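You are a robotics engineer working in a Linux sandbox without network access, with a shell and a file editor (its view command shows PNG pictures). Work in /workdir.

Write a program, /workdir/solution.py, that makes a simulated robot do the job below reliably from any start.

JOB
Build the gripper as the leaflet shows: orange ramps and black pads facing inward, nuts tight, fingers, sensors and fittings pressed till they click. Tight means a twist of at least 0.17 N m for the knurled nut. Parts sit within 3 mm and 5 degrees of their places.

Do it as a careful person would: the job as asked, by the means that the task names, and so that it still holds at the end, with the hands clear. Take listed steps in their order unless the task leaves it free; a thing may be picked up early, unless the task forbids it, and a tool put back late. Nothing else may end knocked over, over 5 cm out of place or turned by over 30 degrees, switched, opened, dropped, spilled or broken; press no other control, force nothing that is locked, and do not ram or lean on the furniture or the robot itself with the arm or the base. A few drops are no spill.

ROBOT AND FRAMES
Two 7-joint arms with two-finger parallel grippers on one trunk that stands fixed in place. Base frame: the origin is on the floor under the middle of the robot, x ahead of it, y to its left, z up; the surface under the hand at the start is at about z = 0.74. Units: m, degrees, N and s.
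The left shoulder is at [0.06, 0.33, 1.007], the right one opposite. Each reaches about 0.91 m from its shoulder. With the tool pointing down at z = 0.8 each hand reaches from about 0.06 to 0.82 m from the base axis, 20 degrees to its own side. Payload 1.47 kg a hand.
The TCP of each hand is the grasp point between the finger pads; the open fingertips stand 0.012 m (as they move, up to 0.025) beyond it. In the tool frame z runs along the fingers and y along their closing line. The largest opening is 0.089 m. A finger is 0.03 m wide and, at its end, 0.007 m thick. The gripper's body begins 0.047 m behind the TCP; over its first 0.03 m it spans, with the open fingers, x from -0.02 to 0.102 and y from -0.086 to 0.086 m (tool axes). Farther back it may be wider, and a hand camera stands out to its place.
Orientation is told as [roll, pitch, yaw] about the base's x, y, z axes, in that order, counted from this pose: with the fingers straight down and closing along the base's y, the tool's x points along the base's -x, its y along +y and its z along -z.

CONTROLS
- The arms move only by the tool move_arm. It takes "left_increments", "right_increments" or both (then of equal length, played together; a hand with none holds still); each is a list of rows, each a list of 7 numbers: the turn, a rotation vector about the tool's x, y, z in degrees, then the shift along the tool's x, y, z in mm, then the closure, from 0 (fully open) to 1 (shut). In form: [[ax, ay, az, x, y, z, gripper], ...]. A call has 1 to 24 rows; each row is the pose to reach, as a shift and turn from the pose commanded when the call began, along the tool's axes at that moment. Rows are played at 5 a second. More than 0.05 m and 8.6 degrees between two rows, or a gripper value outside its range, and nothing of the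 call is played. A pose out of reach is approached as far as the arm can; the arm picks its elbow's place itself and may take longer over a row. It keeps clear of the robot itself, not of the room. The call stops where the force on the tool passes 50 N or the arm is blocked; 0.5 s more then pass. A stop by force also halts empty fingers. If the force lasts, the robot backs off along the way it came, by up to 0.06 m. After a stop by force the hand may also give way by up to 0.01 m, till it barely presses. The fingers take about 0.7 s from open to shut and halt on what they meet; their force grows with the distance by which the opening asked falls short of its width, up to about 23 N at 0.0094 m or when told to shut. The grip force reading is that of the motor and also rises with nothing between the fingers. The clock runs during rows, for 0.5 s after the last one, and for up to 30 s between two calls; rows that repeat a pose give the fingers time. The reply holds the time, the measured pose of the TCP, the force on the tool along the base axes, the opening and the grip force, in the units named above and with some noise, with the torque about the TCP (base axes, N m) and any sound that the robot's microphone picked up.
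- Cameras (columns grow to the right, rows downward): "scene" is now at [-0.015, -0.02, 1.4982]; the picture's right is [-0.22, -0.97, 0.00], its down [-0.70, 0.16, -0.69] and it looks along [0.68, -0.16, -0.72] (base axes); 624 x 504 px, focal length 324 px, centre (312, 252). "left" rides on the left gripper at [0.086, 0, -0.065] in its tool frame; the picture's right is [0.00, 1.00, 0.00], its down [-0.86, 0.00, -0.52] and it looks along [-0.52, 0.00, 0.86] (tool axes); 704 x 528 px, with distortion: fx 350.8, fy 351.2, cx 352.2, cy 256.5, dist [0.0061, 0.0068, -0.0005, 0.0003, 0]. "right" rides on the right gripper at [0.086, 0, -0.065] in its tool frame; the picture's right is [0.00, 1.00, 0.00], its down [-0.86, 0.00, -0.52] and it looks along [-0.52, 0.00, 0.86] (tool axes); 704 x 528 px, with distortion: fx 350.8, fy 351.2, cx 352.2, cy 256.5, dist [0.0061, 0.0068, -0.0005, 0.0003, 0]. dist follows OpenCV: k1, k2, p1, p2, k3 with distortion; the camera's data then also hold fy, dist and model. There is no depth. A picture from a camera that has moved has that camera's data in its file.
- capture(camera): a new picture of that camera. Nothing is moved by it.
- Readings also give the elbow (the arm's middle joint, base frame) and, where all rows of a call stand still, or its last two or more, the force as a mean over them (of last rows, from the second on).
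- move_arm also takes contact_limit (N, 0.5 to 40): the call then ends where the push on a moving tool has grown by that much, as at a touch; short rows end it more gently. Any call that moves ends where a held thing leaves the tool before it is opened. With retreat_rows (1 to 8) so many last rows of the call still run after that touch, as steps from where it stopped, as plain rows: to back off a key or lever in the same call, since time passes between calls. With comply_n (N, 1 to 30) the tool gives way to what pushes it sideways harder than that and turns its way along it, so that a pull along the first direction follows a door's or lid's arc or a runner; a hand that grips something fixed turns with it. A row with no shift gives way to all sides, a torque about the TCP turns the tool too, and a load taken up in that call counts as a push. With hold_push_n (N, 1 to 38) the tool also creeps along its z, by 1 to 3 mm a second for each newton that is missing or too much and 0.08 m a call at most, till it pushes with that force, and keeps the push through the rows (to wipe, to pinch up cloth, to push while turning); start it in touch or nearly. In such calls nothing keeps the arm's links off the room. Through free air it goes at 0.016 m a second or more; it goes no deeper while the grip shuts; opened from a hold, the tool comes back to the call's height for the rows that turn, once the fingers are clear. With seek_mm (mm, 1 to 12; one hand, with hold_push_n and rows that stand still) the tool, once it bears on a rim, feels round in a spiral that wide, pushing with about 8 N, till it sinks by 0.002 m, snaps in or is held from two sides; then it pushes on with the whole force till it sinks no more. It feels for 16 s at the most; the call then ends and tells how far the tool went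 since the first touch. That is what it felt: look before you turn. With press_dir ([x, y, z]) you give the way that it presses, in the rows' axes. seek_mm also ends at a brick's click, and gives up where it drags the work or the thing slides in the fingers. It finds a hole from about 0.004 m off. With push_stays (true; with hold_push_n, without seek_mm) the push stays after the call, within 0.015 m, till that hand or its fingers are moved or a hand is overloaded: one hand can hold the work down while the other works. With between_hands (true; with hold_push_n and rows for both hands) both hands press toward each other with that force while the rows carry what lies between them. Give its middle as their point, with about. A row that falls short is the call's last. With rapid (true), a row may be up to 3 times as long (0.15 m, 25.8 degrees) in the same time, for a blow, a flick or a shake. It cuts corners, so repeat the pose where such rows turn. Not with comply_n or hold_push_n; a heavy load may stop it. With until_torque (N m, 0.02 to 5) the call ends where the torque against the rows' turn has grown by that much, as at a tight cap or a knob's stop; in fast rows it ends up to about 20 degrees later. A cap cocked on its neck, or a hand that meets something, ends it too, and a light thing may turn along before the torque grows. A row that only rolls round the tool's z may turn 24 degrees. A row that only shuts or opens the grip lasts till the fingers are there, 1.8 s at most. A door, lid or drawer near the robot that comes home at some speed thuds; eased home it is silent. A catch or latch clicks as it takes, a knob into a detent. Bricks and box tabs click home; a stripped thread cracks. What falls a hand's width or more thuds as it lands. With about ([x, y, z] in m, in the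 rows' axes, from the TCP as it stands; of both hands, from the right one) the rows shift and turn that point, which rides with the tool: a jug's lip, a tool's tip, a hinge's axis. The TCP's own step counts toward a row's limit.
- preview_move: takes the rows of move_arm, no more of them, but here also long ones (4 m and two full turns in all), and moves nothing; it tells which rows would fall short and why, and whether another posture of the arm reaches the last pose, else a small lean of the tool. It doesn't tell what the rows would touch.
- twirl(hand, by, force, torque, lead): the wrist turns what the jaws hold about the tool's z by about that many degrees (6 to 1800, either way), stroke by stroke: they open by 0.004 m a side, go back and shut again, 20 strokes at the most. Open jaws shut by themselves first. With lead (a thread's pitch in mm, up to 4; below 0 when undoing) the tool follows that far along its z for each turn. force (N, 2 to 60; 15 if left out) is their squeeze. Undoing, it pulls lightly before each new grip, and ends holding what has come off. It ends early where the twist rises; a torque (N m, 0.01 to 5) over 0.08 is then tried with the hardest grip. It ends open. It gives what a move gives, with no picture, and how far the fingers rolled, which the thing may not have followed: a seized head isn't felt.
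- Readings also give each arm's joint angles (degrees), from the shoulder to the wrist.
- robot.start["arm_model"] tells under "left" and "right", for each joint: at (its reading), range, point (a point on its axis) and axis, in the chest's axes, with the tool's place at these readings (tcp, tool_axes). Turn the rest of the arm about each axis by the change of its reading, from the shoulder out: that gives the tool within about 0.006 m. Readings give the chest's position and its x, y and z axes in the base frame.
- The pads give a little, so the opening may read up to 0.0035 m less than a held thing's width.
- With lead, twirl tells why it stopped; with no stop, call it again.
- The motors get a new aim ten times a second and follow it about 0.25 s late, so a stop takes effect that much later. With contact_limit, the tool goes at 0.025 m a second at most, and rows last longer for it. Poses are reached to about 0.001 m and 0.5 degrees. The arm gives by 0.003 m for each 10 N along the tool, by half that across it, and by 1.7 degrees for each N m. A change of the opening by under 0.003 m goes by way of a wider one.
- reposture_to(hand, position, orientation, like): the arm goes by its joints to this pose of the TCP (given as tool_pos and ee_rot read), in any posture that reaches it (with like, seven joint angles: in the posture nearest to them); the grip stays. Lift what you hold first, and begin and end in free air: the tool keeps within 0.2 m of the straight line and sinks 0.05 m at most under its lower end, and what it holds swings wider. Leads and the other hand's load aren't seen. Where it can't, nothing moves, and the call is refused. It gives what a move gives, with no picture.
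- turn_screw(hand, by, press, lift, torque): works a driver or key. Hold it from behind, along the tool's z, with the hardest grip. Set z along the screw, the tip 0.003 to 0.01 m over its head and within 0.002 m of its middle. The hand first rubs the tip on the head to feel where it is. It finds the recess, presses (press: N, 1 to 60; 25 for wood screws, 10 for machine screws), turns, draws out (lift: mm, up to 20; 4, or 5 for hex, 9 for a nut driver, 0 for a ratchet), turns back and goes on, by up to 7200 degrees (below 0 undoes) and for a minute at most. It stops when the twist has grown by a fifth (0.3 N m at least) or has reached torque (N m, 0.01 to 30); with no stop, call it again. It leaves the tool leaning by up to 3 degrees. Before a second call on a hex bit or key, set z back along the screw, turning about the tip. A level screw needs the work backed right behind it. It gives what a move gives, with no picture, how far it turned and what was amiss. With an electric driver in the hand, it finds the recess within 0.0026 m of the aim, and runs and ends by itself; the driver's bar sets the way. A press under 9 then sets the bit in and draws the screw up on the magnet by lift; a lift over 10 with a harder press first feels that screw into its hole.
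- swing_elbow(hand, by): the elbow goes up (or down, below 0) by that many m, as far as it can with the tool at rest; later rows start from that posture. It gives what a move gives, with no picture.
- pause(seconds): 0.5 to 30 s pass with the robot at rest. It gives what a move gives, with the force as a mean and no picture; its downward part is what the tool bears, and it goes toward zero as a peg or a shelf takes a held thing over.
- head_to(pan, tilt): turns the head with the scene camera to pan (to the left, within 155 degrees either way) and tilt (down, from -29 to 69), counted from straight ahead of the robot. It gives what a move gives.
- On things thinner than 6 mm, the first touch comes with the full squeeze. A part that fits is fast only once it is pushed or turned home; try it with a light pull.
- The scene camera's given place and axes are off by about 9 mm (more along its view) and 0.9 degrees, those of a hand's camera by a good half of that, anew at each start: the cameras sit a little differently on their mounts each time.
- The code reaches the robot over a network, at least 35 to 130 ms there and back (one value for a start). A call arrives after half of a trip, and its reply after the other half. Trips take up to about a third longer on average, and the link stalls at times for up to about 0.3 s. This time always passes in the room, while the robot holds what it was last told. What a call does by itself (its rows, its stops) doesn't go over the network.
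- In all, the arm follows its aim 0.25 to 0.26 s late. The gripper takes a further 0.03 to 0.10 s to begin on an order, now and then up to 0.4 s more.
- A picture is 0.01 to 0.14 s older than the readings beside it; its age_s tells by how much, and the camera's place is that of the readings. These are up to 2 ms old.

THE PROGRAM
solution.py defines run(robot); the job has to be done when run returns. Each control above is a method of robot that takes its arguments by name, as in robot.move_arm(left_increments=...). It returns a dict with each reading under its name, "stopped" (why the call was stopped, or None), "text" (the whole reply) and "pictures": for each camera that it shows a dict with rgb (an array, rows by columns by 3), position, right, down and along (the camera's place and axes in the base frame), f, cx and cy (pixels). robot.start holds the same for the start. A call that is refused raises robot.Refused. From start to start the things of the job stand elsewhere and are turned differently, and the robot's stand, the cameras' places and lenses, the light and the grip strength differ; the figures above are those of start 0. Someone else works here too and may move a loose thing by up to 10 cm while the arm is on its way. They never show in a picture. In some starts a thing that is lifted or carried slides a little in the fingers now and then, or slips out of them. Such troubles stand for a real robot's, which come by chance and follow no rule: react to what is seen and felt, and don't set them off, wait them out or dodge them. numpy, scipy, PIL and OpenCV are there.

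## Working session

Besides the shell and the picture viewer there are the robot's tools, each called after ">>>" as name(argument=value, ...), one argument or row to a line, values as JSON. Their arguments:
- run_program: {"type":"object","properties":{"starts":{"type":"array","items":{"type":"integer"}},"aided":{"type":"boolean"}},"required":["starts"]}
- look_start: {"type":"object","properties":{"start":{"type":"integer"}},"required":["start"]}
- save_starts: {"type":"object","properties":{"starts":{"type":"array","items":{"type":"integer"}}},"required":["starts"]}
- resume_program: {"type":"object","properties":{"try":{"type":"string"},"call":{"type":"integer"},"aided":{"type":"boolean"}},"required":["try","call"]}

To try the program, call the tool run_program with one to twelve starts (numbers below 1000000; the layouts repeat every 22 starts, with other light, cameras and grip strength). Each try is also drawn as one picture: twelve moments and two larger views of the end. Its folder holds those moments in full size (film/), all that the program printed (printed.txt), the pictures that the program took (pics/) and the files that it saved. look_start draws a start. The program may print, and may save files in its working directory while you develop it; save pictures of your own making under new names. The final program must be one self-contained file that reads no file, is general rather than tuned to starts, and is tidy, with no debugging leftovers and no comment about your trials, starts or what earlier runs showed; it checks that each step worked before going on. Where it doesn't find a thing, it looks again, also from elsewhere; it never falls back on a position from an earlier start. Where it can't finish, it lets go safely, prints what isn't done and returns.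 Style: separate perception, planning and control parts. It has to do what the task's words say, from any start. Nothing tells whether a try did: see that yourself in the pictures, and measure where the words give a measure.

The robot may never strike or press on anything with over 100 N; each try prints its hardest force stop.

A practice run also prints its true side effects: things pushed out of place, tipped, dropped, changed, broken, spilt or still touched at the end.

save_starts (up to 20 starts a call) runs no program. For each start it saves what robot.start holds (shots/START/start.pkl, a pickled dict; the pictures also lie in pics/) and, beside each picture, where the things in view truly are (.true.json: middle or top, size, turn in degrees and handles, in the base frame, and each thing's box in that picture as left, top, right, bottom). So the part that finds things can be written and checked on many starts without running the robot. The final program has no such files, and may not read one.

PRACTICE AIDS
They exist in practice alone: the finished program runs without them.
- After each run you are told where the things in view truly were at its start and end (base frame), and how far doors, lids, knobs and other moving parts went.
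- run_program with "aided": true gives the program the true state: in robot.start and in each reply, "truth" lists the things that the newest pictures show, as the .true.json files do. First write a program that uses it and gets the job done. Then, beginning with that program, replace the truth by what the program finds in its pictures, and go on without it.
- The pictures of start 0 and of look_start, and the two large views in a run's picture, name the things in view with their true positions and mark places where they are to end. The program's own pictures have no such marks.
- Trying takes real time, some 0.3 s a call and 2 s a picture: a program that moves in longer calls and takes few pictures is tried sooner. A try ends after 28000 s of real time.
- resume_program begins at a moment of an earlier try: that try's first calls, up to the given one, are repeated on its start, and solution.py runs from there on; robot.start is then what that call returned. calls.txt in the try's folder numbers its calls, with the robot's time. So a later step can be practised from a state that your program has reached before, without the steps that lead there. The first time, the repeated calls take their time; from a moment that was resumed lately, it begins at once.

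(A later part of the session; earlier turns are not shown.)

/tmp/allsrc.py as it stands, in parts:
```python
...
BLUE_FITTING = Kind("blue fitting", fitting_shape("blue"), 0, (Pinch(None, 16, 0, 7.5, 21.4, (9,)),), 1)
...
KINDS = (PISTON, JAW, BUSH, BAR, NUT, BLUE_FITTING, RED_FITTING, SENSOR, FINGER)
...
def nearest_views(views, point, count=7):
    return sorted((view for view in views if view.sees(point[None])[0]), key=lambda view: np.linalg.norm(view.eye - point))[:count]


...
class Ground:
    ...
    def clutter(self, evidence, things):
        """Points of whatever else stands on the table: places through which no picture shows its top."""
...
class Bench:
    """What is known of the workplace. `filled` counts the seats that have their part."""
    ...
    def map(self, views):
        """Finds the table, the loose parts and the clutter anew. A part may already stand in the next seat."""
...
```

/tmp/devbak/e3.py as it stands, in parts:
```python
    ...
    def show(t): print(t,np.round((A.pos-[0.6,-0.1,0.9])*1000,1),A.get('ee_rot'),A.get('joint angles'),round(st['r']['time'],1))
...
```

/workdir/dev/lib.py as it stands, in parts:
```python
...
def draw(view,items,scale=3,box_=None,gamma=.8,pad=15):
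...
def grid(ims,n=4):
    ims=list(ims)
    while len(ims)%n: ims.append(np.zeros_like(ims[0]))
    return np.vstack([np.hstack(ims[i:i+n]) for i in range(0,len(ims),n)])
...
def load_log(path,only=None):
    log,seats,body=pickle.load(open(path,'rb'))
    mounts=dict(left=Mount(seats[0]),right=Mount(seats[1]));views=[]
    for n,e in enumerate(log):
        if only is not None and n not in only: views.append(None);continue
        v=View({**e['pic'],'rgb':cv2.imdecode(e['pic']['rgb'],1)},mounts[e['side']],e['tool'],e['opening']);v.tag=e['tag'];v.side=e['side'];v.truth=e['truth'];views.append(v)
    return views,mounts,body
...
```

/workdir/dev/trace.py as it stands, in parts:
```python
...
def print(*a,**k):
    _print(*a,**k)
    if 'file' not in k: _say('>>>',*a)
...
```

```bash
cd /workdir && cat src/d_vision.py src/e_body.py && cat dev/lib.py dev/trace.py dev/show.py
```

```text
# ======================================================================================================================
# Perception: pictures and edge fitting
# ======================================================================================================================


@dataclass(eq=False)
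class Mount:
    """Where a hand camera sits, in the tool's frame, and how it sees the table's colour."""
    seat: np.ndarray
    table_tint: np.ndarray = None
    table_brightness: float = 0.0


def stated_pose(picture):
    axes = Rotation.from_matrix(np.array([picture[key] for key in ("right", "down", "along")]).T).as_matrix()
    return frame(1000 * np.asarray(picture["position"]), axes)


class View:
    """A hand camera's picture, with the pose and the opening of that hand."""

    def __init__(self, picture, mount, tool, opening):
        self.rgb, self.mount, self.tool = picture["rgb"], mount, tool
        self.hand = hand_shape(round(opening))
        self.focal = np.array([picture["f"], picture.get("fy", picture["f"])])
        self.centre = np.array([picture["cx"], picture["cy"]])
        self.distortion = np.asarray(picture.get("dist", np.zeros(5)), float)
        self.size = np.array(self.rgb.shape[1::-1])
        self.tones = cv2.GaussianBlur(self.rgb.astype(np.float32), (0, 0), 0.7)
        self.open_sight = np.ones(self.rgb.shape[:2], np.uint8)
        for solid in self.hand.solids[:6]:
            self.paint(self.open_sight, solid.points, inverse(mount.seat), 0)
        self.open_sight = cv2.erode(self.open_sight, np.ones((5, 5), np.uint8)) > 0

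    @property
    def pose(self):
        return self.tool @ self.mount.seat

    @property
    def eye(self):
        return self.pose[:3, 3]

    def paint(self, canvas, points, relative, value, corner=(0, 0)):
        """Fills the silhouette of a solid's points; `relative` is its pose in the camera's axes."""
        pixels = (self.pixels(carry(relative, points)) - corner) * 16
        cv2.fillConvexPoly(canvas, cv2.convexHull(pixels.round().astype(np.int32)), value, cv2.LINE_8, 4)

    def shows(self, pixels, border=3):
        """Which pixels lie in the picture and aren't covered by the hand's own fingers."""
        columns, rows = pixels[..., 0], pixels[..., 1]
        inside = (columns > border) & (rows > border) & (columns < self.size[0] - 1 - border) & (rows < self.size[1] - 1 - border)
        return inside & sample(self.open_sight, pixels)

    def sees(self, points):
        local = carry(inverse(self.pose), points)
        return (local[:, 2] > 20) & self.shows(self.pixels(local))

    def pixels(self, points):
        """Projects points that are given in the camera's axes."""
        x, y = (np.clip(points[:, i] / np.maximum(points[:, 2], 1.0), -3, 3) for i in (0, 1))
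        k1, k2, p1, p2, k3 = self.distortion
        r = np.minimum(x * x + y * y, 2.5)
        radial = 1 + r * (k1 + r * (k2 + r * k3))
        bent = np.c_[x * radial + 2 * p1 * x * y + p2 * (r + 2 * x * x), y * radial + 2 * p2 * x * y + p1 * (r + 2 * y * y)]
        return bent * self.focal + self.centre

    def project(self, points):
        return self.pixels(carry(inverse(self.pose), np.reshape(points, (-1, 3))))

    def rays(self, pixels):
        matrix = np.array([[self.focal[0], 0, self.centre[0]], [0, self.focal[1], self.centre[1]], [0, 0, 1]])
        flat = cv2.undistortPoints(np.asarray(pixels, float).reshape(-1, 1, 2), matrix, self.distortion).reshape(-1, 2)
        return np.c_[flat, np.ones(len(flat))] @ self.pose[:3, :3].T

    def on_level(self, pixels, z):
        """The points at height z that these pixels show."""
        eye, rays = self.eye, self.rays(pixels)
        return eye + rays * ((z - eye[2]) / np.minimum(rays[:, 2], -0.05))[:, None]


def sample(image, pixels):
    """The image's values at the nearest pixels."""
    columns, rows = (np.clip(np.rint(pixels[..., i]).astype(int), 0, image.shape[1 - i] - 1) for i in (0, 1))
    return image[rows, columns]


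@dataclass
class Outline:
    """The visible edge samples of a shape in one view."""
    points: np.ndarray
    pixels: np.ndarray
    normals: np.ndarray
    signs: np.ndarray


def outline(view, shape, relative, blockers=()):
    """`relative` is the shape's pose in the camera's axes; blockers are (shape, pose in the base frame)."""
    samples = shape.edges(inverse(relative)[:3, 3])
    local = carry(relative, samples[:, :3])
    pixels = view.pixels(local)
    tangents = view.pixels(carry(relative, samples[:, :3] + samples[:, 3:6])) - pixels
    keep = view.shows(pixels) & (local[:, 2] > 20)
    keep &= np.linalg.norm(tangents, axis=1) * local[:, 2] > 0.25 * view.focal[0]
    for blocker, pose in blockers:
        into = inverse(pose) @ view.pose
        keep[keep] = ~blocker.hides(carry(into, local[keep]), into[:3, 3], -0.5)
    samples, pixels, normals = samples[keep], pixels[keep], unit(tangents[keep])[:, ::-1] * (1, -1)
    toward_bright = view.pixels(carry(relative, samples[:, :3] + samples[:, 6:])) - pixels
    return Outline(samples[:, :3], pixels, normals, np.sign((toward_bright * normals).sum(axis=1).round(4)))


def find_edges(view, line, reach):
    """For each sample, the offset along its normal of the likeliest edge within reach (px), and its strength."""
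    if not len(line.pixels):
        return np.zeros(0), np.zeros(0)
    steps = np.arange(-np.ceil(reach) - 1.5, np.ceil(reach) + 1.6, 0.5)
    across = line.pixels[:, None] + steps[:, None] * line.normals[:, None]
    along = line.normals[:, None, ::-1] * (1, -1)
    profile = sum(cv2.remap(view.tones, (across + k * along).astype(np.float32), None, cv2.INTER_CUBIC,
                            borderMode=cv2.BORDER_REPLICATE) for k in (-1, 0, 1)) / 3
    slope = profile[:, 2:] - profile[:, :-2]
    grey = slope.mean(axis=2)
    power = np.sqrt(grey ** 2 + 4 * ((slope - grey[..., None]) ** 2).sum(axis=2))
    power = np.where(line.signs[:, None] * grey < 0, 0, power)
    level = profile.mean(axis=(1, 2))[:, None] + 25
    before, here, after = power[:, :-2], power[:, 1:-1], power[:, 2:]
    offsets = steps[2:-2] + 0.25 * (after - before) / np.maximum(2 * here - before - after, 1e-3)
    strength = np.where((here >= before) & (here > after), here / level, 0)
    appeal = np.sqrt(strength) * np.exp(-0.5 * (np.clip(offsets, -50, 50) / reach) ** 2)
    rows, best = np.arange(len(here)), appeal.argmax(axis=1)
    strength = strength[rows, best]
    return np.where(strength > 0, offsets[rows, best], 0), strength


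def trust(strength):
    return np.clip((strength - 0.015) / 0.06, 0, 1)


def fit_edges(shape, views, relative, spread, blockers=(), reaches=(4, 3, 2, 1.5, 1.2)):
    """Finds the parameters x for which the shape, at relative(x, view), lies on the pictures' edges.

    `spread` tells how far each parameter may be from zero. Returns x, its covariance and the share of the
    visible edges that was found.
    """
    spread = np.asarray(spread, float)
    x, support, normal = np.zeros(len(spread)), 0.0, np.diag(spread ** -2.0)
    for reach in reaches:
        slopes, misses, weights = [], [], []
        for view in views:
            line = outline(view, shape, relative(x, view), blockers)
            offsets, strength = find_edges(view, line, reach)
            moved = [view.pixels(carry(relative(x + 0.01 * e, view), line.points)) - line.pixels for e in np.eye(len(x))]
            slopes.append(100 * (np.array(moved) * line.normals).sum(axis=2).T)
            misses.append(offsets)
            weights.append(trust(strength))
        slopes, misses, weights = np.vstack(slopes), np.concatenate(misses), np.concatenate(weights)
        if not len(misses):
            break
        step = np.zeros(len(x))
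        for scale in reach * np.array([1.0, 0.6, 0.4, 0.3, 0.3]):
            robust = weights / (1 + ((misses - slopes @ step) / scale) ** 2) / 1.5
            normal = slopes.T @ (robust[:, None] * slopes) + np.diag(spread ** -2.0)
            step = np.linalg.solve(normal, slopes.T @ (robust * misses) - x / spread ** 2)
        x = x + step
        support = float(np.mean(weights * (np.abs(misses - slopes @ step) < 1.0)))
    return x, np.linalg.inv(normal), support



def edge_support(shape, pose, views, blockers=()):
    """The share of the shape's visible edges that the pictures show at this pose."""
    found = [np.zeros(0)]
    for view in views:
        offsets, strength = find_edges(view, outline(view, shape, inverse(view.pose) @ pose, blockers), 1.5)
        found.append(trust(strength) * (np.abs(offsets) < 1.2))
    found = np.concatenate(found)
    return found.sum() / max(len(found), 20)


# ======================================================================================================================
# Perception: the body and the cameras
# ======================================================================================================================


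def rim_template(yaw, cell):
    """The body from above: bright rims on black, without its mean."""
    fine, reach = 4, int(100 / cell)
    picture, area = (np.zeros((fine * (2 * reach + 1),) * 2, np.float32) for _ in range(2))

    def plan(points):
        return np.rint(fine * ((points @ turn(Z, yaw).T)[:, 1::-1] / cell + reach + 0.5) - 0.5).astype(np.int32)

    for solid in BODY.solids[2:4]:
        cv2.fillConvexPoly(area, cv2.convexHull(plan(solid.points)), 1)
    for solid in BODY.solids[4:]:
        if solid.points[:, 2].max() < BAR_LEVEL:
            hull = cv2.convexHull(plan(solid.points))
            filled = cv2.fillConvexPoly(np.zeros_like(area), hull, 1)
            picture += filled * cv2.polylines(np.zeros_like(area), [hull], True, 1, int(5.5 * fine / cell))
    picture, area = (cv2.resize(image, None, fx=1 / fine, fy=1 / fine, interpolation=cv2.INTER_AREA) for image in (picture, area))
    return cv2.GaussianBlur(picture, (0, 0), 1.0), (area > 0.5).astype(np.float32)


def upright_step(step):
    """A step of x, y, z and yaw as one of all six."""
    return np.r_[step[:3], 0, 0, step[3]]


def find_body(view, table, near=None, cell=2.0):
    """Searches one picture for the rims of the body. Returns its pose and the share of the rims' edges found there."""
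    if near is None:
        xs, ys, yaws = np.arange(250, 1000, cell), np.arange(-550, 550, cell), range(0, 360, 5)
    else:
        xs, ys, yaws = *(near[i, 3] + np.arange(-124, 124, cell) for i in (0, 1)), [bearing(near[:, 0])]
    grid = np.stack([*np.meshgrid(xs, ys, indexing="ij"), np.full((len(xs), len(ys)), table + 54)], axis=-1)
    pixels = view.project(grid).reshape(len(xs), len(ys), 2)
    grey = np.log(cv2.remap(view.tones.mean(axis=2), pixels.astype(np.float32), None, cv2.INTER_LINEAR) + 12)
    ridges = np.where(view.shows(pixels), grey - cv2.GaussianBlur(grey, (0, 0), 3), 0).astype(np.float32)
    guesses = []
    for yaw in yaws:
        picture, area = rim_template(yaw, cell)
        kernel = (picture - cv2.GaussianBlur(picture, (0, 0), 3)) * area
        energy = cv2.filter2D(ridges ** 2, -1, area) + 0.01 * area.sum()
        match = cv2.filter2D(ridges, -1, kernel) / np.sqrt(energy * (kernel ** 2).sum())
        i, j = np.unravel_index(match.argmax(), match.shape)
        guesses.append((match[i, j], xs[i], ys[j], yaw))
    fits = []
    for (_, x, y, yaw), flip in itertools.product(sorted(guesses, reverse=True)[:3], (0, 180) if near is None else (0,)):
        guess = frame((x, y, table), turn(Z, yaw + flip))
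        step, _, support = fit_edges(BODY, [view], lambda p, v: inverse(v.pose) @ nudged(guess, upright_step(p)),
                                     (5, 5, 8, 3), reaches=(5, 4, 3, 3, 2, 1.5, 1.2))
        pose = nudged(guess, upright_step(step))
        fits.append((support * len(outline(view, BODY, inverse(view.pose) @ pose).pixels) / len(BODY.samples), pose))
    support, pose = max(fits, key=lambda fit: fit[0])
    return pose, support


def calibrate(views, body):
    """Finds the body's pose and the cameras' true seats together, from pictures of the body all round.

    Returns the body's pose, and for each mount how many of its pictures agree with the result.
    """
    mounts = list(dict.fromkeys(view.mount for view in views))
    spread = np.r_[20, 20, 10, 3, np.tile((4, 4, 8, 1, 1, 1), len(mounts))]
    sightings = [(view, *find_body(view, body[2, 3], near=body)) for view in views]
    sightings = [(view, inverse(view.pose) @ pose) for view, pose, support in sightings if support > 0.4]

    def seat(x, mount):
        at = 4 + 6 * mounts.index(mount)
        return mount.seat @ nudged(np.eye(4), x[at:at + 6])

    def relative(x, view):
        return inverse(view.tool @ seat(x, view.mount)) @ nudged(body, upright_step(x))

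    def misses(x):
        points = BODY.samples[::12, :3]
        return np.concatenate([(view.pixels(carry(relative(x, view), points)) - view.pixels(carry(seen, points))).ravel()
                               for view, seen in sightings] + [x / spread])

    rough = least_squares(misses, np.zeros(len(spread)), loss="soft_l1").x
    fine = rough + fit_edges(BODY, views, lambda x, view: relative(rough + x, view), spread, reaches=(3, 2, 1.5, 1.2, 1.2))[0]
    body = nudged(body, upright_step(fine))
    for mount in mounts:
        mount.seat = seat(fine, mount)
    agreeing = [view.mount for view in views if edge_support(BODY, body, [view]) > 0.5]
    return body, {mount: agreeing.count(mount) for mount in mounts}
import glob,pickle,os,sys
_src=''.join(open(f).read() for f in sorted(glob.glob('/workdir/src/*.py')))
open('/tmp/allsrc.py','w').write(_src)
exec(compile(_src,'/tmp/allsrc.py','exec'))
def draw(view,items,scale=3,box_=None,gamma=.8,pad=15):
    lines=[outline(view,s,inverse(view.pose)@p) for s,p in items]
    allp=np.vstack([l.pixels for l in lines]+[np.zeros((0,2))])
    if box_ is None:
        if not len(allp): allp=np.array([[300,200.],[400,300]])
        c=(allp.min(0)+allp.max(0))/2;h=(allp.max(0)-allp.min(0)).max()/2+pad;box_=(c[0]-h,c[1]-h,c[0]+h,c[1]+h)
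    if scale>20: scale=scale/(box_[2]-box_[0])
    M=np.array([[-scale,0,scale*box_[2]],[0,-scale,scale*box_[3]]],float)
    im=cv2.warpAffine(np.ascontiguousarray(view.rgb[...,::-1]),M,(int(round((box_[2]-box_[0])*scale)),int(round((box_[3]-box_[1])*scale))),flags=cv2.INTER_CUBIC)
    im=(255*(im/255.)**gamma).astype('u1')
    for p in allp@M[:,:2].T+M[:,2]: cv2.circle(im,(int(p[0]*16),int(p[1]*16)),16,(255,0,255),-1,cv2.LINE_AA,4)
    return im
def grid(ims,n=4):
    ims=list(ims)
    while len(ims)%n: ims.append(np.zeros_like(ims[0]))
    return np.vstack([np.hstack(ims[i:i+n]) for i in range(0,len(ims),n)])
np.set_printoptions(precision=2,suppress=True,linewidth=160)
def tool_of(r,side): return frame(1000*np.array(r[side+'_tool_pos']),Rotation.from_euler('xyz',r[side+'_ee_rot'],degrees=True).as_matrix()@DOWN)
def start_view(d,side):
    T=tool_of(d,side);p=d['pictures'][side]
    return View(p,Mount(inverse(T)@stated_pose(p)),T,d[side+'_grip_width']*1000)
def load_log(path,only=None):
    log,seats,body=pickle.load(open(path,'rb'))
    mounts=dict(left=Mount(seats[0]),right=Mount(seats[1]));views=[]
    for n,e in enumerate(log):
        if only is not None and n not in only: views.append(None);continue
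        v=View({**e['pic'],'rgb':cv2.imdecode(e['pic']['rgb'],1)},mounts[e['side']],e['tool'],e['opening']);v.tag=e['tag'];v.side=e['side'];v.truth=e['truth'];views.append(v)
    return views,mounts,body
NAMES={'brass piston':PISTON,'guide bar':BAR,'sliding jaw':JAW,'spacer bush':BUSH,'gripper finger':FINGER,'knurled nut':NUT,'jaw sensor':SENSOR,'blue air fitting':BLUE_FITTING,'red air fitting':RED_FITTING}
def true_parts(views):
    th={}
    for v in views:
        for t in v.truth or []:
            if t['name'] in NAMES:
                c=np.array(t['centre'])*1000
                if not any(n==t['name'] and np.linalg.norm(c-np.array(k))<5 for n,k in th): th[(t['name'],tuple(c))]=t
    out=[]
    for (n,c),t in th.items():
        k=NAMES[n];yaw=t['yaw']+(180 if k in(JAW,FINGER) else 90)
        R=turn(Z,yaw);out.append((k,frame(np.array(c)-R@k.shape.middle,R),t['tilt']))
        if k is not BAR: out[-1][1][2,3]=740
    return out
def dataset(path):
    views,mounts,body=load_log(path)
    B,ok=calibrate(views,find_body(views[0],740)[0]);return views,B
def load_bench(n):
    B,parts,g,lf,cl=pickle.load(open(f'/workdir/dev/scene_{n}.pkl','rb'))
    G=Ground.__new__(Ground);vars(G).update(g);G.leaflets=[leaflet_shape(p[:,0].min(),p[:,1].min()+25,p[:,1].max()-25,G.z) for p in lf]
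    return Bench(B,G,cl,[Part(KINDS[k],p) for k,p in parts])
REACHES=[Reach('left',(60,330,1007)),Reach('right',(60,-330,1007))]

import pickle,time,atexit
np.set_printoptions(precision=2,suppress=True,linewidth=220)
_LOG=open('trace.txt','w');_J=[];_PICS=[];_TAG=['']
def _say(*a):
    t=_J[0].rig.readings['time'] if _J else 0
    print(f'{t:6.1f}',*a,file=_LOG,flush=True)
_print=print
def print(*a,**k):
    _print(*a,**k)
    if 'file' not in k: _say('>>>',*a)
def _wrap(owner,name,after=None,before=None):
    g=globals();f=getattr(owner,name) if owner else g[name]
    def w(*a,**k):
        if before: before(*a,**k)
        r=f(*a,**k)
        if after: after(r,*a,**k)
        return r
    if owner: setattr(owner,name,w)
    else: g[name]=w
def _rel(p): return p-_J[0].bench.body[:3,3]
def _picture(self):
    c=self.rig.robot.capture(camera=self.side);p=c['pictures'][self.side]
    _PICS.append(dict(tag=_TAG[0],side=self.side,pic={**p,'rgb':cv2.imencode('.png',p['rgb'])[1]},tool=self.pose,opening=self.opening,truth=c.get('truth'),time=c.get('time')))
    return p
Arm.picture=_picture
_wrap(Job,'__init__',after=lambda r,j,*a:_J.append(j))
def _call(r,rig,name,**k):
    side=k.get('hand') or ('left' if 'left_increments' in k else 'right');a=[x for x in getattr(rig,'arms',[]) if x.side==side][0];j=_J[0]
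    opts={x:y for x,y in k.items() if x in('contact_limit','seek_mm','by','torque')};ref=''
    extra={x:y for x,y in r.items() if not x.startswith(('left_','right_','text','pict','truth','chest','head','time','stopped','left joints','right joints'))}
    if name=='move_arm' and 'contact_limit' in k and not j.carried: ref=' rel.aim '+str((a.pose-a.aim)[:3,3])
    if j.carried: ref=' rel.goal '+str((a.pose-j.carried.release)[:3,3])
    if (opts and (r['stopped'] or (j.carried and opts.get('contact_limit')!=10))) or extra or r['stopped'] or name!='move_arm':
        _say(f"     {side[0]} {name} {opts}{ref} F{a.reading('ft_force')} w{a.opening:.1f} g{a.reading('grip_force')} {(r['stopped'] or '').replace('the force on the tool changed by as much as was asked','TOUCH')[:150].split('; the commanded')[0]} {extra or ''}")
_wrap(Rig,'call',after=_call)
def _move(m,P,seat):
    if m is None: return
    _say(f"MOVE {seat.name}: {m.reach.side} {m.part.kind.name} at {_rel(m.part.middle)} up{m.part.pose[2,2]:.2f} w{m.grip.width:.0f}/{m.opening:.0f} lean{angle_between(m.grasp[:3,2],-Z):.0f} u{inverse(m.grip.tool)[0,3]:.0f} way{m.way_in if m.way_in[2]<.999 else ''}{m.way_out if m.way_out is None or m.way_out[2]<.999 else ''} st{m.reach.stretch(m.grasp):.0f}/{m.reach.stretch(m.release):.0f} roll{m.reach.roll(m.grasp):.0f}/{m.reach.roll(m.release):.0f} -> {'seat' if m.seat else _rel(m.goal[:3,3])}")
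_wrap(Planner,'next_move',after=_move)
_wrap(Planner,'avoid',after=lambda r,P,reach,pose,*c:_say('  avoid',reach.side,_rel(pose[:3,3]),c))
def _loc(r,view,part,bench):
    ev=Evidence([view],bench.things(without=part));p=part.pose if r is None else r
    _PICS[-1].update(tag='locate',kind=KINDS.index(part.kind),pose=p)
    _say(f"   locate #{len(_PICS)-1} {'NONE' if r is None else ''} d{(p-part.pose)[:2,3]} a{gap_between(p,part.pose)[1]:.1f} like {likeness(ev,part.kind,p,[view]):.2f} edge {edge_support(part.kind.shape,p,[view],ev.known):.2f} j{_J[0].arms[_PICS[-1]['side']].reading('joint angles').round().astype(int)}")
_wrap(None,'locate',after=_loc)
def _imp(r,im,view,kind,expected,blockers):
    im.kind=kind;_PICS[-1].update(tag='imprint',kind=KINDS.index(kind),pose=view.tool@im.held,expected=expected)
    _say(f"   imprint #{len(_PICS)-1} shift{(im.held-expected)[:3,3]} weight {im.weights.sum():.0f} self {im.agreement(view,0):.2f}")
_wrap(Imprint,'__init__',after=_imp)
def _inh(r,im,view):
    sc=np.array([im.agreement(view,x) for x in im.SLIDES]);far=np.abs(im.SLIDES-(r or 0))>1.2
    _PICS[-1].update(tag='held',kind=KINDS.index(im.kind),pose=view.tool@shifted(im.held,(r or 0)*Z))
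    _say(f"   held #{len(_PICS)-1} {im.kind.name} {'SLID' if r is None or abs(r)>.7 else ''} {r} best {sc.max():.2f} at0 {sc[np.abs(im.SLIDES)<.6].max():.2f} other {sc[far].max():.2f}")
_wrap(Imprint,'slide',after=_inh)
def _seat(r,views,seat,bench):
    pose=bench.body@seat.pose
    if len(views)==1: _PICS[-1].update(tag='seat',kind=KINDS.index(seat.kind),pose=pose if r is None else r,seat=seat.name)
    _say(f"   seated #{len(_PICS)-1} {seat.name} n{len(views)}",None if r is None else f"d{(r-pose)[:3,3]} a{gap_between(r,pose)[1]:.1f} edge {edge_support(seat.kind.shape,r,views,bench.assembly):.2f}")
_wrap(None,'pose_in_seat',after=_seat)
_INN=[]
_wrap(Aim,'correct',before=lambda a,m:_INN.append(np.r_[m[:3,3]-a.pose[:3,3],turn_vector(m[:3,:3]@a.pose[:3,:3].T),np.sqrt(np.diag(a.doubt))]))
_wrap(Arm,'grip',after=lambda r,a:_say(f"   grip {r:.1f} g{a.reading('grip_force')} F{a.reading('ft_force')}"))
_wrap(Bench,'map',after=lambda r,b,v:_say(f'MAP {len(v)} views (to #{len(_PICS)-1}) body {b.body[:3,3]} {bearing(b.body[:,0]):.2f}: {len(b.loose)}/{len(SEATS)-b.filled}',[(p.kind.name,_rel(p.middle).round().tolist(),round(p.pose[2,2],2)) for p in b.loose if p.pose[2,2]<.99]))
_run=run
def run(robot):
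    t=time.time()
    try: _run(robot)
    finally:
        j=_J[0];pickle.dump((_PICS,[a.mount.seat for a in j.rig.arms],j.bench and j.bench.body),open('log.pkl','wb'));np.save('inn.npy',np.array(_INN));_print('real',round(time.time()-t),'cpu',round(time.process_time()))
# show.py RUN n n n ... : pictures of the log with the believed pose drawn
exec(open('/workdir/dev/lib.py').read())
ims=[]
for spec in sys.argv[1:]:
    run,ns=spec.split(':')
    path=glob.glob(f'/workdir/runs/{run}/log.pkl')[0];log=pickle.load(open(path,'rb'))[0]
    views,mounts,body=load_log(path,[int(n) for n in ns.split(',')])
    for n in ns.split(','):
        e=log[int(n)];v=views[int(n)]
        if 'kind' in e: im=draw(v,[(KINDS[e['kind']].shape,e['pose'])],400,pad=int(os.environ.get('PAD',45)))
        else: im=cv2.resize(v.rgb[::-1,::-1,::-1],(400,400))
        im=cv2.resize(im,(400,400));cv2.putText(im,f"{run[-7:]} #{n} {e['tag']}",(4,16),0,.5,(0,255,255),1);ims.append(im)
cv2.imwrite('/tmp/show.png',grid(ims,min(4,len(ims))))
```

```bash
cd /workdir && cat runs/031_start15/printed.txt | head -60; grep -n "" runs/031_start15/trace.txt | sed -n '1,1000p' | grep -n -i -E "pop|snap" | head; wc -l runs/031_start15/trace.txt; ls runs/031_start15; df -h /workdir | tail -1; cat dev/plan.py
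```

```text
blue fitting: the part isn't seen in its place
blue fitting: there is no way to take such a part
blue fitting: there is no way to take such a part
blue fitting: there is no way to take such a part
blue fitting: there is no way to take such a part
blue fitting: there is no way to take such a part
blue fitting: there is no way to take such a part
blue fitting: there is no way to take such a part
blue fitting: there is no way to take such a part
blue fitting: there is no way to take such a part
blue fitting: there is no way to take such a part
blue fitting: there is no way to take such a part
blue fitting: there is no way to take such a part
blue fitting: there is no way to take such a part
Not done: blue fitting, red fitting, left sensor, right sensor, left finger, right finger
real 1790 cpu 114
102:102: 704.6      r move_arm {'contact_limit': 12} rel.goal [-0.35  0.01 -0.6 ] F[  1.5   0.3 -10.1] w16.0 g27.8 stopped in row 3 (right hand): TOUCH {'heard': 'snap'}
103:103: 706.7      r move_arm {} rel.goal [ 0.05 -0.09  1.  ] F[0.7 0.2 1.2] w25.4 g0.0  {'heard': 'pop'}
172 runs/031_start15/trace.txt
calls.txt
film
film.png
inn.npy
log.pkl
pics
printed.txt
solution.py
trace.txt
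/dev/vda        252G  5.5G   76G   7% /
import time
exec(open('/workdir/dev/lib.py').read())
def tell(m,b):
    y,l=yaw_and_lean(m.grasp[:3,:3]);g=m.goal@m.grip.tool
    return f"u{inverse(m.grip.tool)[0,3]:.0f} gap{Space.on(b,m.part).gap(hand_shape(round(m.opening)),m.grasp):.1f} {'LR'[m.reach.sign>0]} {m.part.kind.name[:6]}{(m.part.middle-b.body[:3,3])[:2].round().astype(int).tolist()} w{m.grip.width:.0f}+{m.opening-m.grip.width:.0f} lean{np.linalg.norm(l):.0f} st{m.reach.stretch(m.grasp):.0f}/{m.reach.stretch(m.arrival):.0f} roll{m.reach.roll(m.grasp):.0f}/{m.reach.roll(g):.0f} c{m.cost:.1f}"+('' if min(m.way_in[2],m.way_out[2])>.999 else f' way{m.way_in}{m.way_out}')+('' if m.seat else f' ->{(m.goal[:2,3]-b.body[:2,3]).round()} lean{angle_between(g[:3,2],-Z):.0f}')
def simulate(b,verbose=False):
    P=Planner(b,REACHES);n=0
    for seat in SEATS:
        for i in range(7):
            t=time.time();m=P.next_move(seat)
            if m is None: print('  NO MOVE',seat.name,[(p.middle-b.body[:3,3]).round() for p in b.loose if p.kind is seat.kind],f'{time.time()-t:.0f}s');b.filled+=1;break
            sp=Space.on(b,m.part);h=[(hand_shape(round(m.grip.width)),np.eye(4)),(m.part.kind.shape,inverse(m.grip.tool))]
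            r=route(m.reach,sp,h,shifted(m.grasp,HOVER*m.way_out),m.arrival)
            if verbose or time.time()-t>4 or m.opening-m.grip.width<9 or r is None or min(m.way_in[2],m.way_out[2])<.999 or m.cost>11 or m.part.kind is not seat.kind: print('  ',seat.name,':',tell(m,b),f'{time.time()-t:.0f}s','NO ROUTE' if r is None else '')
            n+=1
            if m.seat: b.loose.remove(m.part);b.filled+=1;break
            m.part.pose=settled(m.part.kind,m.goal,b.ground.z)
    return n
if __name__=='__main__':
  for n in sys.argv[1:]:
    b=load_bench(n);print(n,b.body[:2,3].round());t=time.time();print(' moves',simulate(b,os.environ.get('V')),f'{time.time()-t:.0f}s')
```

```bash
cd /workdir && sed -n 92,125p runs/031_start15/trace.txt | cut -c1-260; grep -n "" runs/031_start15/calls.txt | sed -n '1,3p'; grep -h "snap" runs/031_*/trace.txt runs/029_*/trace.txt | cut -c1-170 | awk '{$1="";print}' | head -110
```

```text
 665.7      r twirl {'by': 720, 'torque': 0.23} rel.goal [0.15 0.16 0.3 ] F[0.  0.4 0.3] w37.2 g0.1 the twist at the wrist rose to the torque asked for {'fingers rolled': 2.0, 'strokes': 2}
 678.2      r twirl {'by': 90, 'torque': 0.23} rel.goal [0.35 0.36 0.1 ] F[-0.5 -0.1 -0.5] w35.1 g0.0 the twist at the wrist rose to the torque asked for {'fingers rolled': 2.0, 'strokes': 2}
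 681.3    seated #55 right nut n1 d[-0.1  -0.05  0.  ] a0.0 edge 0.81
 681.3 MOVE blue fitting: right blue fitting at [-95.17 219.25  13.  ] up1.00 w16/26 lean0 u0 way st585/517 roll7/49 -> seat
 685.6    locate #56  d[-0.11 -0.3 ] a0.0 like 0.93 edge 0.90 j[ 32  46  17  73 -14  63  -9]
 692.1    grip 16.0 g27.9 F[ 0.3 -0.4  0.2]
 692.1    imprint #57 shift[ 0. -0.  0.] weight 34 self 0.98
 700.1    held #58 blue fitting  0.0 best 0.84 at0 0.84 other 0.39
 701.9      r move_arm {'contact_limit': 4} rel.goal [ 0.05  0.51 11.4 ] F[0.4 0.  0. ] w16.0 g28.1  
 703.3      r move_arm {'contact_limit': 6} rel.goal [-0.05  0.31  5.1 ] F[-0.3 -0.5  1.5] w16.0 g28.2 stopped in row 4 (right hand): TOUCH 
 704.6      r move_arm {'contact_limit': 12} rel.goal [-0.35  0.01 -0.6 ] F[  1.5   0.3 -10.1] w16.0 g27.8 stopped in row 3 (right hand): TOUCH {'heard': 'snap'}
 706.7      r move_arm {} rel.goal [ 0.05 -0.09  1.  ] F[0.7 0.2 1.2] w25.4 g0.0  {'heard': 'pop'}
 708.3    seated #59 blue fitting n1 None
 708.3 >>> blue fitting: the part isn't seen in its place
 717.4      r reposture_to {} F[0.  0.4 0.2] w25.4 g0.0  
 750.8      l reposture_to {} F[ 0.5 -0.1  0.4] w88.8 g0.1  
 776.6    seated #75 blue fitting n7 None
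 776.6 MAP 16 views (to #75) body [630.03 -90.24 739.42] -0.04: 6/6 [('blue fitting', [-137.0, 23.0, 8.0], np.float64(-0.0))]
 776.6 >>> blue fitting: there is no way to take such a part
 790.0      r reposture_to {} F[-0.2  0.1  0.6] w88.7 g0.0  
 823.8      l reposture_to {} F[ 0.  -0.7 -0.6] w88.8 g0.1  
 848.4    seated #91 blue fitting n7 None
 848.4 MAP 16 views (to #91) body [630.03 -90.24 739.42] -0.04: 6/6 [('blue fitting', [-137.0, 24.0, 8.0], np.float64(-0.0))]
 848.4 >>> blue fitting: there is no way to take such a part
 863.6      r reposture_to {} F[0.1 0.4 0. ] w88.7 g0.0  
 897.5      l reposture_to {} F[-0.8  0.   0.4] w88.8 g0.0  
 923.0    seated #107 blue fitting n7 None
 923.0 MAP 16 views (to #107) body [630.03 -90.24 739.42] -0.04: 6/6 [('blue fitting', [-137.0, 24.0, 8.0], np.float64(-0.0))]
 923.0 >>> blue fitting: there is no way to take such a part
 937.2      r reposture_to {} F[-0.5 -0.5 -0.6] w88.7 g0.1  
 971.4      l reposture_to {} F[ 0.6 -0.1 -0.2] w88.8 g0.1  
 997.1    seated #123 blue fitting n7 None
 997.1 MAP 16 views (to #123) body [630.03 -90.24 739.42] -0.04: 6/6 [('blue fitting', [-137.0, 23.0, 8.0], np.float64(-0.0))]
 997.1 >>> blue fitting: there is no way to take such a part
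1:1 0.1 s capture
2:2 0.2 s capture
3:3 4.4 s reposture_to
 l move_arm {'contact_limit': 12} rel.goal [0.09 0.01 0.1 ] F[-3.6 2.4 7.3] w15.6 g26.8 {'heard': 'snap'}
 l move_arm {'seek_mm': 3} rel.goal [ 0.04 -0.19 0.1 ] F[-1. 0.2 0.9] w15.6 g26.4 stopped in row 4 (left hand): it sank and bears again, or is held from tw
 l move_arm {'contact_limit': 6} rel.goal [-0.32 0.11 0.2 ] F[-0.1 0.3 2. ] w14.2 g26.9 stopped in row 5 (left hand): TOUCH {'heard': 'snap'}
 r move_arm {'contact_limit': 6} rel.goal [-0.45 0.01 0.3 ] F[ 0.1 0.7 -1.8] w14.0 g26.7 stopped in row 6 (right hand): TOUCH {'heard': 'snap'}
 l move_arm {'contact_limit': 6} rel.goal [ 0.4 0.79 -0.4 ] F[-1.5 1. 3.7] w21.8 g27.5 {'heard': 'snap'}
 r move_arm {'contact_limit': 6} rel.goal [ 0.22 0.01 -0.4 ] F[-0.1 0.2 3.7] w22.0 g26.7 {'heard': 'snap'}
 l move_arm {'seek_mm': 3} rel.goal [-0.28 -0.14 -0.2 ] F[ 0.2 -0.1 0.7] w15.5 g28.3 stopped in row 4 (left hand): it sank and bears again, or is held from tw
 l move_arm {'contact_limit': 6} rel.goal [-0.1 -0.04 0.1 ] F[ 0.7 -0.1 -2.1] w15.4 g27.7 stopped in row 5 (left hand): TOUCH {'heard': 'snap'}
 l move_arm {'seek_mm': 3} rel.goal [-0.81 -0.24 -0.1 ] F[0.7 0.4 0.4] w14.2 g27.9 stopped in row 4 (left hand): it sank and bears again, or is held from two s
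 l move_arm {'seek_mm': 3} rel.goal [-0.65 -0.04 -0.3 ] F[-0.6 0.1 0.8] w14.0 g28.0 stopped in row 4 (left hand): it sank and bears again, or is held from tw
 l move_arm {'seek_mm': 3} rel.goal [ 0.41 -0.94 -0.2 ] F[-0.8 0.6 0.5] w22.2 g28.3 stopped in row 4 (left hand): it sank and bears again, or is held from tw
 l move_arm {'contact_limit': 6} rel.goal [-0.45 0.3 -0.1 ] F[-0.8 0.6 4.3] w22.1 g28.0 {'heard': 'snap'}
 r move_arm {'seek_mm': 3} rel.goal [ 0.08 0.02 -0.1 ] F[ 0.4 -0.5 -0.1] w15.8 g25.1 stopped in row 4 (right hand): it sank and bears again, or is held from t
 r move_arm {'contact_limit': 6} rel.goal [0.07 0.02 0. ] F[ 1.2 0.9 -1.7] w16.3 g25.1 stopped in row 5 (right hand): TOUCH {'heard': 'snap'}
 l move_arm {'seek_mm': 3} rel.goal [-1.1 -0.08 -0.1 ] F[ 0.9 -1. 0.1] w13.9 g25.3 stopped in row 4 (left hand): it sank and bears again, or is held from tw
 r move_arm {'seek_mm': 3} rel.goal [-1.26 0.02 -0.4 ] F[0.7 0.8 0.4] w13.9 g25.0 stopped in row 4 (right hand): it sank and bears again, or is held from two
 l move_arm {'contact_limit': 6} rel.goal [ 0.14 -0.18 -0.39] F[-0.9 -0.3 3.8] w22.2 g25.1 {'heard': 'snap'}
 r move_arm {'contact_limit': 6} rel.goal [ 0.32 0.59 -0.5 ] F[-2.1 -1.5 3.9] w21.9 g24.9 {'heard': 'snap'}
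 l move_arm {'seek_mm': 3} rel.goal [-0.7 -0.26 -0.2 ] F[ 0.6 -0.1 1.7] w16.0 g27.8 stopped in row 4 (left hand): it sank and bears again, or is held from tw
 r move_arm {'contact_limit': 6} rel.goal [ 0.22 -0.06 0.3 ] F[0.3 0.2 1. ] w15.5 g27.8 stopped in row 6 (right hand): TOUCH {'heard': 'snap'}
 l move_arm {'contact_limit': 12} rel.goal [-1.27 -0.26 0. ] F[-7.4 3.2 7.5] w14.1 g28.2 {'heard': 'snap'}
 r move_arm {'contact_limit': 6} rel.goal [-0.48 -0.16 -0.2 ] F[ 2.7 1.3 -6.3] w13.9 g27.7 stopped in row 4 (right hand): TOUCH {'heard': 'snap'}
 l move_arm {'contact_limit': 6} rel.goal [ 0.1 -0.26 -0.41] F[0. 0.5 3.3] w22.1 g28.3 {'heard': 'snap'}
 r move_arm {'contact_limit': 6} rel.goal [ 0.22 0.39 -0.2 ] F[-0.5 -0.1 3.8] w22.2 g28.3 {'heard': 'snap'}
 r move_arm {'contact_limit': 12} rel.goal [-0.35 0.01 -0.6 ] F[ 1.5 0.3 -10.1] w16.0 g27.8 stopped in row 3 (right hand): TOUCH {'heard': 'snap'}
 r move_arm {'contact_limit': 6} rel.goal [-0.19 -0.1 0. ] F[0.5 0. 0.4] w15.6 g28.1 stopped in row 5 (right hand): TOUCH {'heard': 'snap'}
 r move_arm {'contact_limit': 12} rel.goal [-0.31 -0. 0.01] F[ 0.4 0.4 -0.2] w15.7 g27.9 stopped in row 4 (right hand): TOUCH {'heard': 'snap'}
 l move_arm {'contact_limit': 12} rel.goal [-0.66 0.1 0.1 ] F[-5.3 2.8 8.7] w14.2 g28.0 {'heard': 'snap'}
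 r move_arm {'seek_mm': 3} rel.goal [-0.88 -0. -0.21] F[-0.6 0.1 -0.8] w13.8 g28.2 stopped in row 4 (right hand): it sank and bears again, or is held from t
 r move_arm {'contact_limit': 6} rel.goal [ 0.54 -0.67 -0.3 ] F[ 0.1 -1.1 -0.1] w22.1 g27.8 stopped in row 8 (right hand): TOUCH {'heard': 'snap'}
 r move_arm {'contact_limit': 6} rel.goal [ 0.47 -0.11 -0.3 ] F[-1.9 -1.4 3. ] w22.1 g28.1 {'heard': 'snap'}
 l move_arm {'contact_limit': 6} rel.goal [-0.43 0.07 0.1 ] F[-2.2 1.4 3.3] w16.2 g28.3 {'heard': 'snap'}
 r move_arm {'contact_limit': 12} rel.goal [-0.11 -0.13 -0.5 ] F[ 3. 3.6 -6.9] w15.5 g27.6 stopped in row 4 (right hand): TOUCH {'heard': 'snap'}
 l move_arm {'contact_limit': 12} rel.goal [-0.73 -0.23 0.1 ] F[-0.8 -0.1 -1.2] w14.0 g27.9 stopped in row 5 (left hand): TOUCH {'heard': 'snap'}
 r move_arm {'seek_mm': 3} rel.goal [-1.23 -0.03 -0.2 ] F[-0.1 0.2 0.4] w13.9 g27.7 stopped in row 4 (right hand): it sank and bears again, or is held from t
 l move_arm {'contact_limit': 6} rel.goal [-0.11 0.02 -0.09] F[-0.7 0.8 2.6] w21.9 g27.7 {'heard': 'snap'}
 r move_arm {'contact_limit': 6} rel.goal [ 0.36 0.55 -0. ] F[-0.3 0.5 0.5] w22.0 g27.9 stopped in row 8 (right hand): TOUCH {'heard': 'snap'}
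 l move_arm {'contact_limit': 6} rel.goal [-0.01 0.12 0.3 ] F[-0.4 0. -0.5] w15.4 g27.7 stopped in row 5 (left hand): TOUCH {'heard': 'snap'}
 r move_arm {'contact_limit': 6} rel.goal [ 0.13 -0.08 0.4 ] F[ 0.4 0.5 -2.6] w16.0 g27.9 stopped in row 5 (right hand): TOUCH {'heard': 'snap'}
 l move_arm {'contact_limit': 12} rel.goal [-0.73 0.02 0. ] F[-3.6 -0.1 9. ] w14.1 g27.9 {'heard': 'snap'}
 l move_arm {'contact_limit': 12} rel.goal [-0.72 0.02 -0.2 ] F[-4.8 2.3 7.1] w13.9 g28.3 {'heard': 'snap'}
 l move_arm {'contact_limit': 6} rel.goal [0.63 0.38 2.3 ] F[ 1.3 0.6 -0.1] w21.9 g27.7 stopped in row 7 (left hand): TOUCH {'heard': 'snap'}
 r move_arm {'contact_limit': 6} rel.goal [-0.01 0.33 -0.85] F[-0.2 0.2 0. ] w22.0 g27.7 stopped in row 8 (right hand): TOUCH {'heard': 'snap'}
 l move_arm {'contact_limit': 6} rel.goal [-0.17 -0.07 0. ] F[ 0.2 -1. -2.1] w16.0 g20.9 stopped in row 5 (left hand): TOUCH {'heard': 'snap'}
 r move_arm {'seek_mm': 3} rel.goal [ 0.12 0.03 -0.09] F[ 0.2 -0.1 0.4] w15.5 g20.9 stopped in row 4 (right hand): it sank and bears again, or is held from t
 l move_arm {'contact_limit': 12} rel.goal [-0.74 -0.07 -0.1 ] F[-5.3 5.9 8.7] w14.0 g21.3 {'heard': 'snap'}
 r move_arm {'contact_limit': 12} rel.goal [-0.3 0.03 0.2 ] F[-3.8 -4.9 10.1] w13.5 g20.9 {'heard': 'snap'}
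 l move_arm {'contact_limit': 6} rel.goal [ 0.64 -0.83 -0.1 ] F[-0.6 0.6 3.2] w22.0 g20.8 {'heard': 'snap'}
 r move_arm {'contact_limit': 6} rel.goal [ 0.67 -1.09 -0.1 ] F[-0.8 -1. -0.3] w22.1 g20.6 stopped in row 8 (right hand): TOUCH {'heard': 'snap'}
 l move_arm {'contact_limit': 12} rel.goal [0.02 0.08 0.2 ] F[-3.3 2.3 8.9] w15.6 g28.0 {'heard': 'snap'}
 l move_arm {'contact_limit': 6} rel.goal [0.14 0.08 0.5 ] F[-0.7 1. -0.6] w16.0 g28.2 stopped in row 5 (left hand): TOUCH {'heard': 'snap'}
 l move_arm {'contact_limit': 12} rel.goal [-0.53 -0.02 -0. ] F[-0.1 -0.6 0.2] w14.2 g27.4 stopped in row 5 (left hand): TOUCH {'heard': 'snap'}
 r move_arm {'contact_limit': 12} rel.goal [-1.06 0.08 0. ] F[0.1 0. 0.9] w14.0 g27.9 stopped in row 4 (right hand): TOUCH {'heard': 'snap'}
 l move_arm {'contact_limit': 6} rel.goal [ 0.16 -0.22 -0.5 ] F[-0.6 0.1 4.2] w22.0 g28.1 {'heard': 'snap'}
 l move_arm {'contact_limit': 6} rel.goal [ 0.51 -0.24 -0.3 ] F[-1.8 1.8 4.7] w22.0 g28.2 {'heard': 'snap'}
 l move_arm {'seek_mm': 3} rel.goal [-0.97 0.02 -0.3 ] F[0.4 0. 0.7] w15.9 g27.8 stopped in row 4 (left hand): it sank and bears again, or is held from two s
 r move_arm {'contact_limit': 6} rel.goal [ 0.05 -0.08 0.3 ] F[-0.2 -0.6 -0.5] w16.0 g28.0 stopped in row 6 (right hand): TOUCH {'heard': 'snap'}
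 l move_arm {'seek_mm': 3} rel.goal [-1.19 0.12 -0.1 ] F[ 0.5 -0.1 0.2] w14.3 g28.3 stopped in row 4 (left hand): it sank and bears again, or is held from tw
 r move_arm {'seek_mm': 3} rel.goal [-1.14 -0.08 -0.1 ] F[ 0.6 0.3 -0.1] w14.0 g28.3 stopped in row 4 (right hand): it sank and bears again, or is held from t
 l move_arm {'contact_limit': 6} rel.goal [ 0.18 0.21 -0.39] F[-1. 1.1 4. ] w22.0 g27.6 {'heard': 'snap'}
 r move_arm {'contact_limit': 15} rel.goal [ 0.28 0.56 -7.46] F[-4.4 -2.8 11. ] w22.0 g28.2 {'heard': 'snap'}
 r move_arm {'contact_limit': 6} rel.goal [ 0.4 -0.19 0.2 ] F[0.3 0.6 0.5] w15.5 g28.1 stopped in row 6 (right hand): TOUCH {'heard': 'snap'}
 r move_arm {'contact_limit': 6} rel.goal [0.05 0.11 0.1 ] F[-0.4 -0.3 0.8] w15.7 g27.5 stopped in row 6 (right hand): TOUCH {'heard': 'snap'}
 l move_arm {'contact_limit': 12} rel.goal [-0.24 0.01 -0.1 ] F[-7.1 2.4 9.4] w13.7 g27.7 {'heard': 'snap'}
 r move_arm {'seek_mm': 3} rel.goal [-0.33 0.01 0.2 ] F[ 0.9 -0.1 0.6] w13.9 g28.1 stopped in row 4 (right hand): it sank and bears again, or is held from t
 r move_arm {'contact_limit': 6} rel.goal [-0.3 0.5 -0.2] F[-1.2 -0.7 4.5] w22.1 g28.0 {'heard': 'snap'}
 r move_arm {'contact_limit': 6} rel.goal [ 0.47 0.03 -0.4 ] F[ 1. -0.3 2.9] w22.1 g27.8 {'heard': 'snap'}
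 r move_arm {'contact_limit': 6} rel.goal [-0.26 -0.04 -0.2 ] F[-0.8 -0.3 -0.4] w15.2 g26.8 stopped in row 5 (right hand): TOUCH {'heard': 'snap'}
 l move_arm {'contact_limit': 12} rel.goal [0.15 0.06 0.1 ] F[-6.8 1.2 8.3] w15.5 g26.1 {'heard': 'snap'}
 l move_arm {'seek_mm': 3} rel.goal [-1.15 -0.04 -0.5 ] F[-0.2 -1. 1.6] w14.2 g27.1 stopped in row 4 (left hand): it sank and bears again, or is held from tw
 l move_arm {'contact_limit': 12} rel.goal [-0.1 0.09 0. ] F[-3.5 2.4 7.8] w16.0 g26.9 {'heard': 'snap'}
 l move_arm {'contact_limit': 6} rel.goal [-0.12 0.29 0.2 ] F[ 1. 0.7 -0.1] w16.2 g28.0 stopped in row 5 (left hand): TOUCH {'heard': 'snap'}
 r move_arm {'seek_mm': 3} rel.goal [-0.6 0.09 -0.49] F[-0.3 -0.3 -0.4] w14.0 g27.9 stopped in row 4 (right hand): it sank and bears again, or is held from t
 r move_arm {'seek_mm': 3} rel.goal [-0.37 -0.01 0.3 ] F[ 0.1 -0.5 0. ] w13.8 g27.5 stopped in row 4 (right hand): it sank and bears again, or is held from t
 r move_arm {'contact_limit': 6} rel.goal [ 0.31 0.24 -0.1 ] F[1.6 0.3 3.3] w22.2 g27.9 {'heard': 'snap'}
 r move_arm {'contact_limit': 6} rel.goal [ 0.41 0.42 -0.3 ] F[-2.3 -0.5 5.6] w21.9 g27.5 {'heard': 'snap'}
 r move_arm {'contact_limit': 12} rel.goal [ 0.02 -0.32 -0.1 ] F[-1.6 -2.3 8.1] w15.5 g20.8 {'heard': 'snap'}
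 r move_arm {'contact_limit': 6} rel.goal [ 0.26 -0.02 0.5 ] F[ 0.5 -0.3 1. ] w15.9 g20.9 stopped in row 5 (right hand): TOUCH {'heard': 'snap'}
 l move_arm {'contact_limit': 6} rel.goal [-0.79 0.08 0. ] F[-0.1 1.1 -0.6] w13.9 g21.1 stopped in row 5 (left hand): TOUCH {'heard': 'snap'}
 r move_arm {'seek_mm': 3} rel.goal [-0.54 -0.12 -0. ] F[ 0.3 -0.5 0.5] w14.0 g20.4 stopped in row 4 (right hand): it sank and bears again, or is held from t
 r move_arm {'contact_limit': 6} rel.goal [ 0.14 0.18 -0.3 ] F[-0.9 -1. 5.6] w22.0 g21.4 {'heard': 'snap'}
 l move_arm {'contact_limit': 6} rel.goal [-0.06 0.01 -0.3 ] F[-0.9 2.7 4.2] w21.8 g21.1 {'heard': 'snap'}
 r move_arm {'contact_limit': 12} rel.goal [-0.46 0.12 0. ] F[-2.3 -1. 6.4] w15.4 g26.8 {'heard': 'snap'}
 r move_arm {'seek_mm': 3} rel.goal [-0.34 -0.08 -0.2 ] F[-0.2 0.3 0.4] w15.9 g26.6 stopped in row 4 (right hand): it sank and bears again, or is held from t
 l move_arm {'contact_limit': 6} rel.goal [-1.02 0.02 0. ] F[0.1 1.1 1.1] w14.0 g27.1 stopped in row 5 (left hand): TOUCH {'heard': 'snap'}
 l move_arm {'contact_limit': 12} rel.goal [-0.52 0.22 0.5 ] F[-0.2 -0.9 -6.9] w13.9 g27.1 stopped in row 4 (left hand): TOUCH {'heard': 'snap'}
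 l move_arm {'contact_limit': 6} rel.goal [-0.14 -0.02 -0.3 ] F[ 0.7 -0.5 0. ] w21.9 g27.0 stopped in row 8 (left hand): TOUCH {'heard': 'snap'}
 r move_arm {'contact_limit': 6} rel.goal [ 0.34 -0.65 -0.5 ] F[-0.8 0.9 4.2] w22.1 g26.8 {'heard': 'snap'}
 r move_arm {'seek_mm': 3} rel.goal [-0.01 -0.06 -0.4 ] F[0.7 0.7 0.5] w16.0 g27.6 stopped in row 4 (right hand): it sank and bears again, or is held from two
 r move_arm {'seek_mm': 3} rel.goal [-0.24 -0.06 0.1 ] F[0.6 1. 0.4] w15.4 g28.5 stopped in row 4 (right hand): it sank and bears again, or is held from two
 r move_arm {'seek_mm': 3} rel.goal [-0.72 0.04 0.2 ] F[-1.1 -1.1 0.7] w14.0 g28.2 stopped in row 4 (right hand): it sank and bears again, or is held from t
 r move_arm {'seek_mm': 3} rel.goal [-1.03 -0.06 -0. ] F[ 0.2 -0.2 0.2] w14.1 g27.5 stopped in row 4 (right hand): it sank and bears again, or is held from t
 l move_arm {'contact_limit': 6} rel.goal [ 0.37 -0.76 -1.2 ] F[-0.3 1.1 4. ] w22.1 g27.2 {'heard': 'snap'}
 r move_arm {'contact_limit': 6} rel.goal [ 0.45 0.34 -0.3 ] F[-1. -0.3 0.8] w21.8 g27.9 stopped in row 8 (right hand): TOUCH {'heard': 'snap'}
 l move_arm {'contact_limit': 6} rel.goal [-0.25 -0.01 0.1 ] F[-0.5 -0.3 -0.8] w16.1 g27.8 stopped in row 6 (left hand): TOUCH {'heard': 'snap'}
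 l move_arm {'contact_limit': 12} rel.goal [-0.1 -0.01 -0.5 ] F[-0.6 -0.5 -0.5] w15.7 g27.5 stopped in row 4 (left hand): TOUCH {'heard': 'snap'}
 r move_arm {'seek_mm': 3} rel.goal [-1.09 -0.01 -0.1 ] F[1.4 0.5 1.2] w14.0 g27.6 stopped in row 4 (right hand): it sank and bears again, or is held from two
 l move_arm {'contact_limit': 12} rel.goal [-1.02 0.29 0.1 ] F[-6.6 2.6 10. ] w14.1 g28.5 {'heard': 'snap'}
 r move_arm {'contact_limit': 6} rel.goal [ 0.39 0.1 -0.19] F[ 0. -0.7 0.6] w21.8 g28.4 stopped in row 7 (right hand): TOUCH {'heard': 'snap'}
 r move_arm {'contact_limit': 6} rel.goal [ 0.08 -0.25 -0.4 ] F[-0.6 -1.7 3.4] w21.9 g27.7 {'heard': 'snap'}
```

```bash
cd /workdir && cat > dev/case15.py <<'EOF'
exec(open('/workdir/dev/lib.py').read())
views,mounts,body=load_log('/workdir/runs/031_start15/log.pkl',range(60,76))
vs=[v for v in views if v]
b=Bench(body,filled=8);b.map(vs)
part=[p for p in b.loose if p.kind is BLUE_FITTING][0]
print(part.pose, part.middle-body[:3,3])
near=b.clutter[np.linalg.norm(b.clutter-part.middle,axis=1)<70]-part.middle
print(len(near));
for z in np.unique(near[:,2].round()): 
    q=near[near[:,2].round()==z];print(z,len(q),q[:,:2].min(0),q[:,:2].max(0))
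ims=[]
for v in nearest_views(vs,part.middle,4):
    im=draw(v,[part.thing],400,pad=70);ims.append(cv2.resize(im,(400,400)))
cv2.imwrite('/tmp/show.png',grid(ims,4))
pickle.dump((body,[(KINDS.index(p.kind),p.pose) for p in b.loose],b.clutter),open('/tmp/c15.pkl','wb'))
EOF
time python dev/case15.py
```

```text
[[ -0.     0.22   0.98 480.15]
 [  0.     0.98  -0.22 -63.96]
 [ -1.    -0.    -0.   747.32]
 [  0.     0.     0.     1.  ]] [-137.2    23.42    7.9 ]
310
-4.0 164 [-25.3  -68.42] [-0.3  31.58]
1.0 94 [-25.3  -68.42] [-0.3  31.58]
6.0 45 [-25.3  -68.42] [-0.3  31.58]
12.0 7 [-7.8  24.08] [-0.3  26.58]
real	0m6.594s
user	0m7.388s
sys	0m0.329s
```

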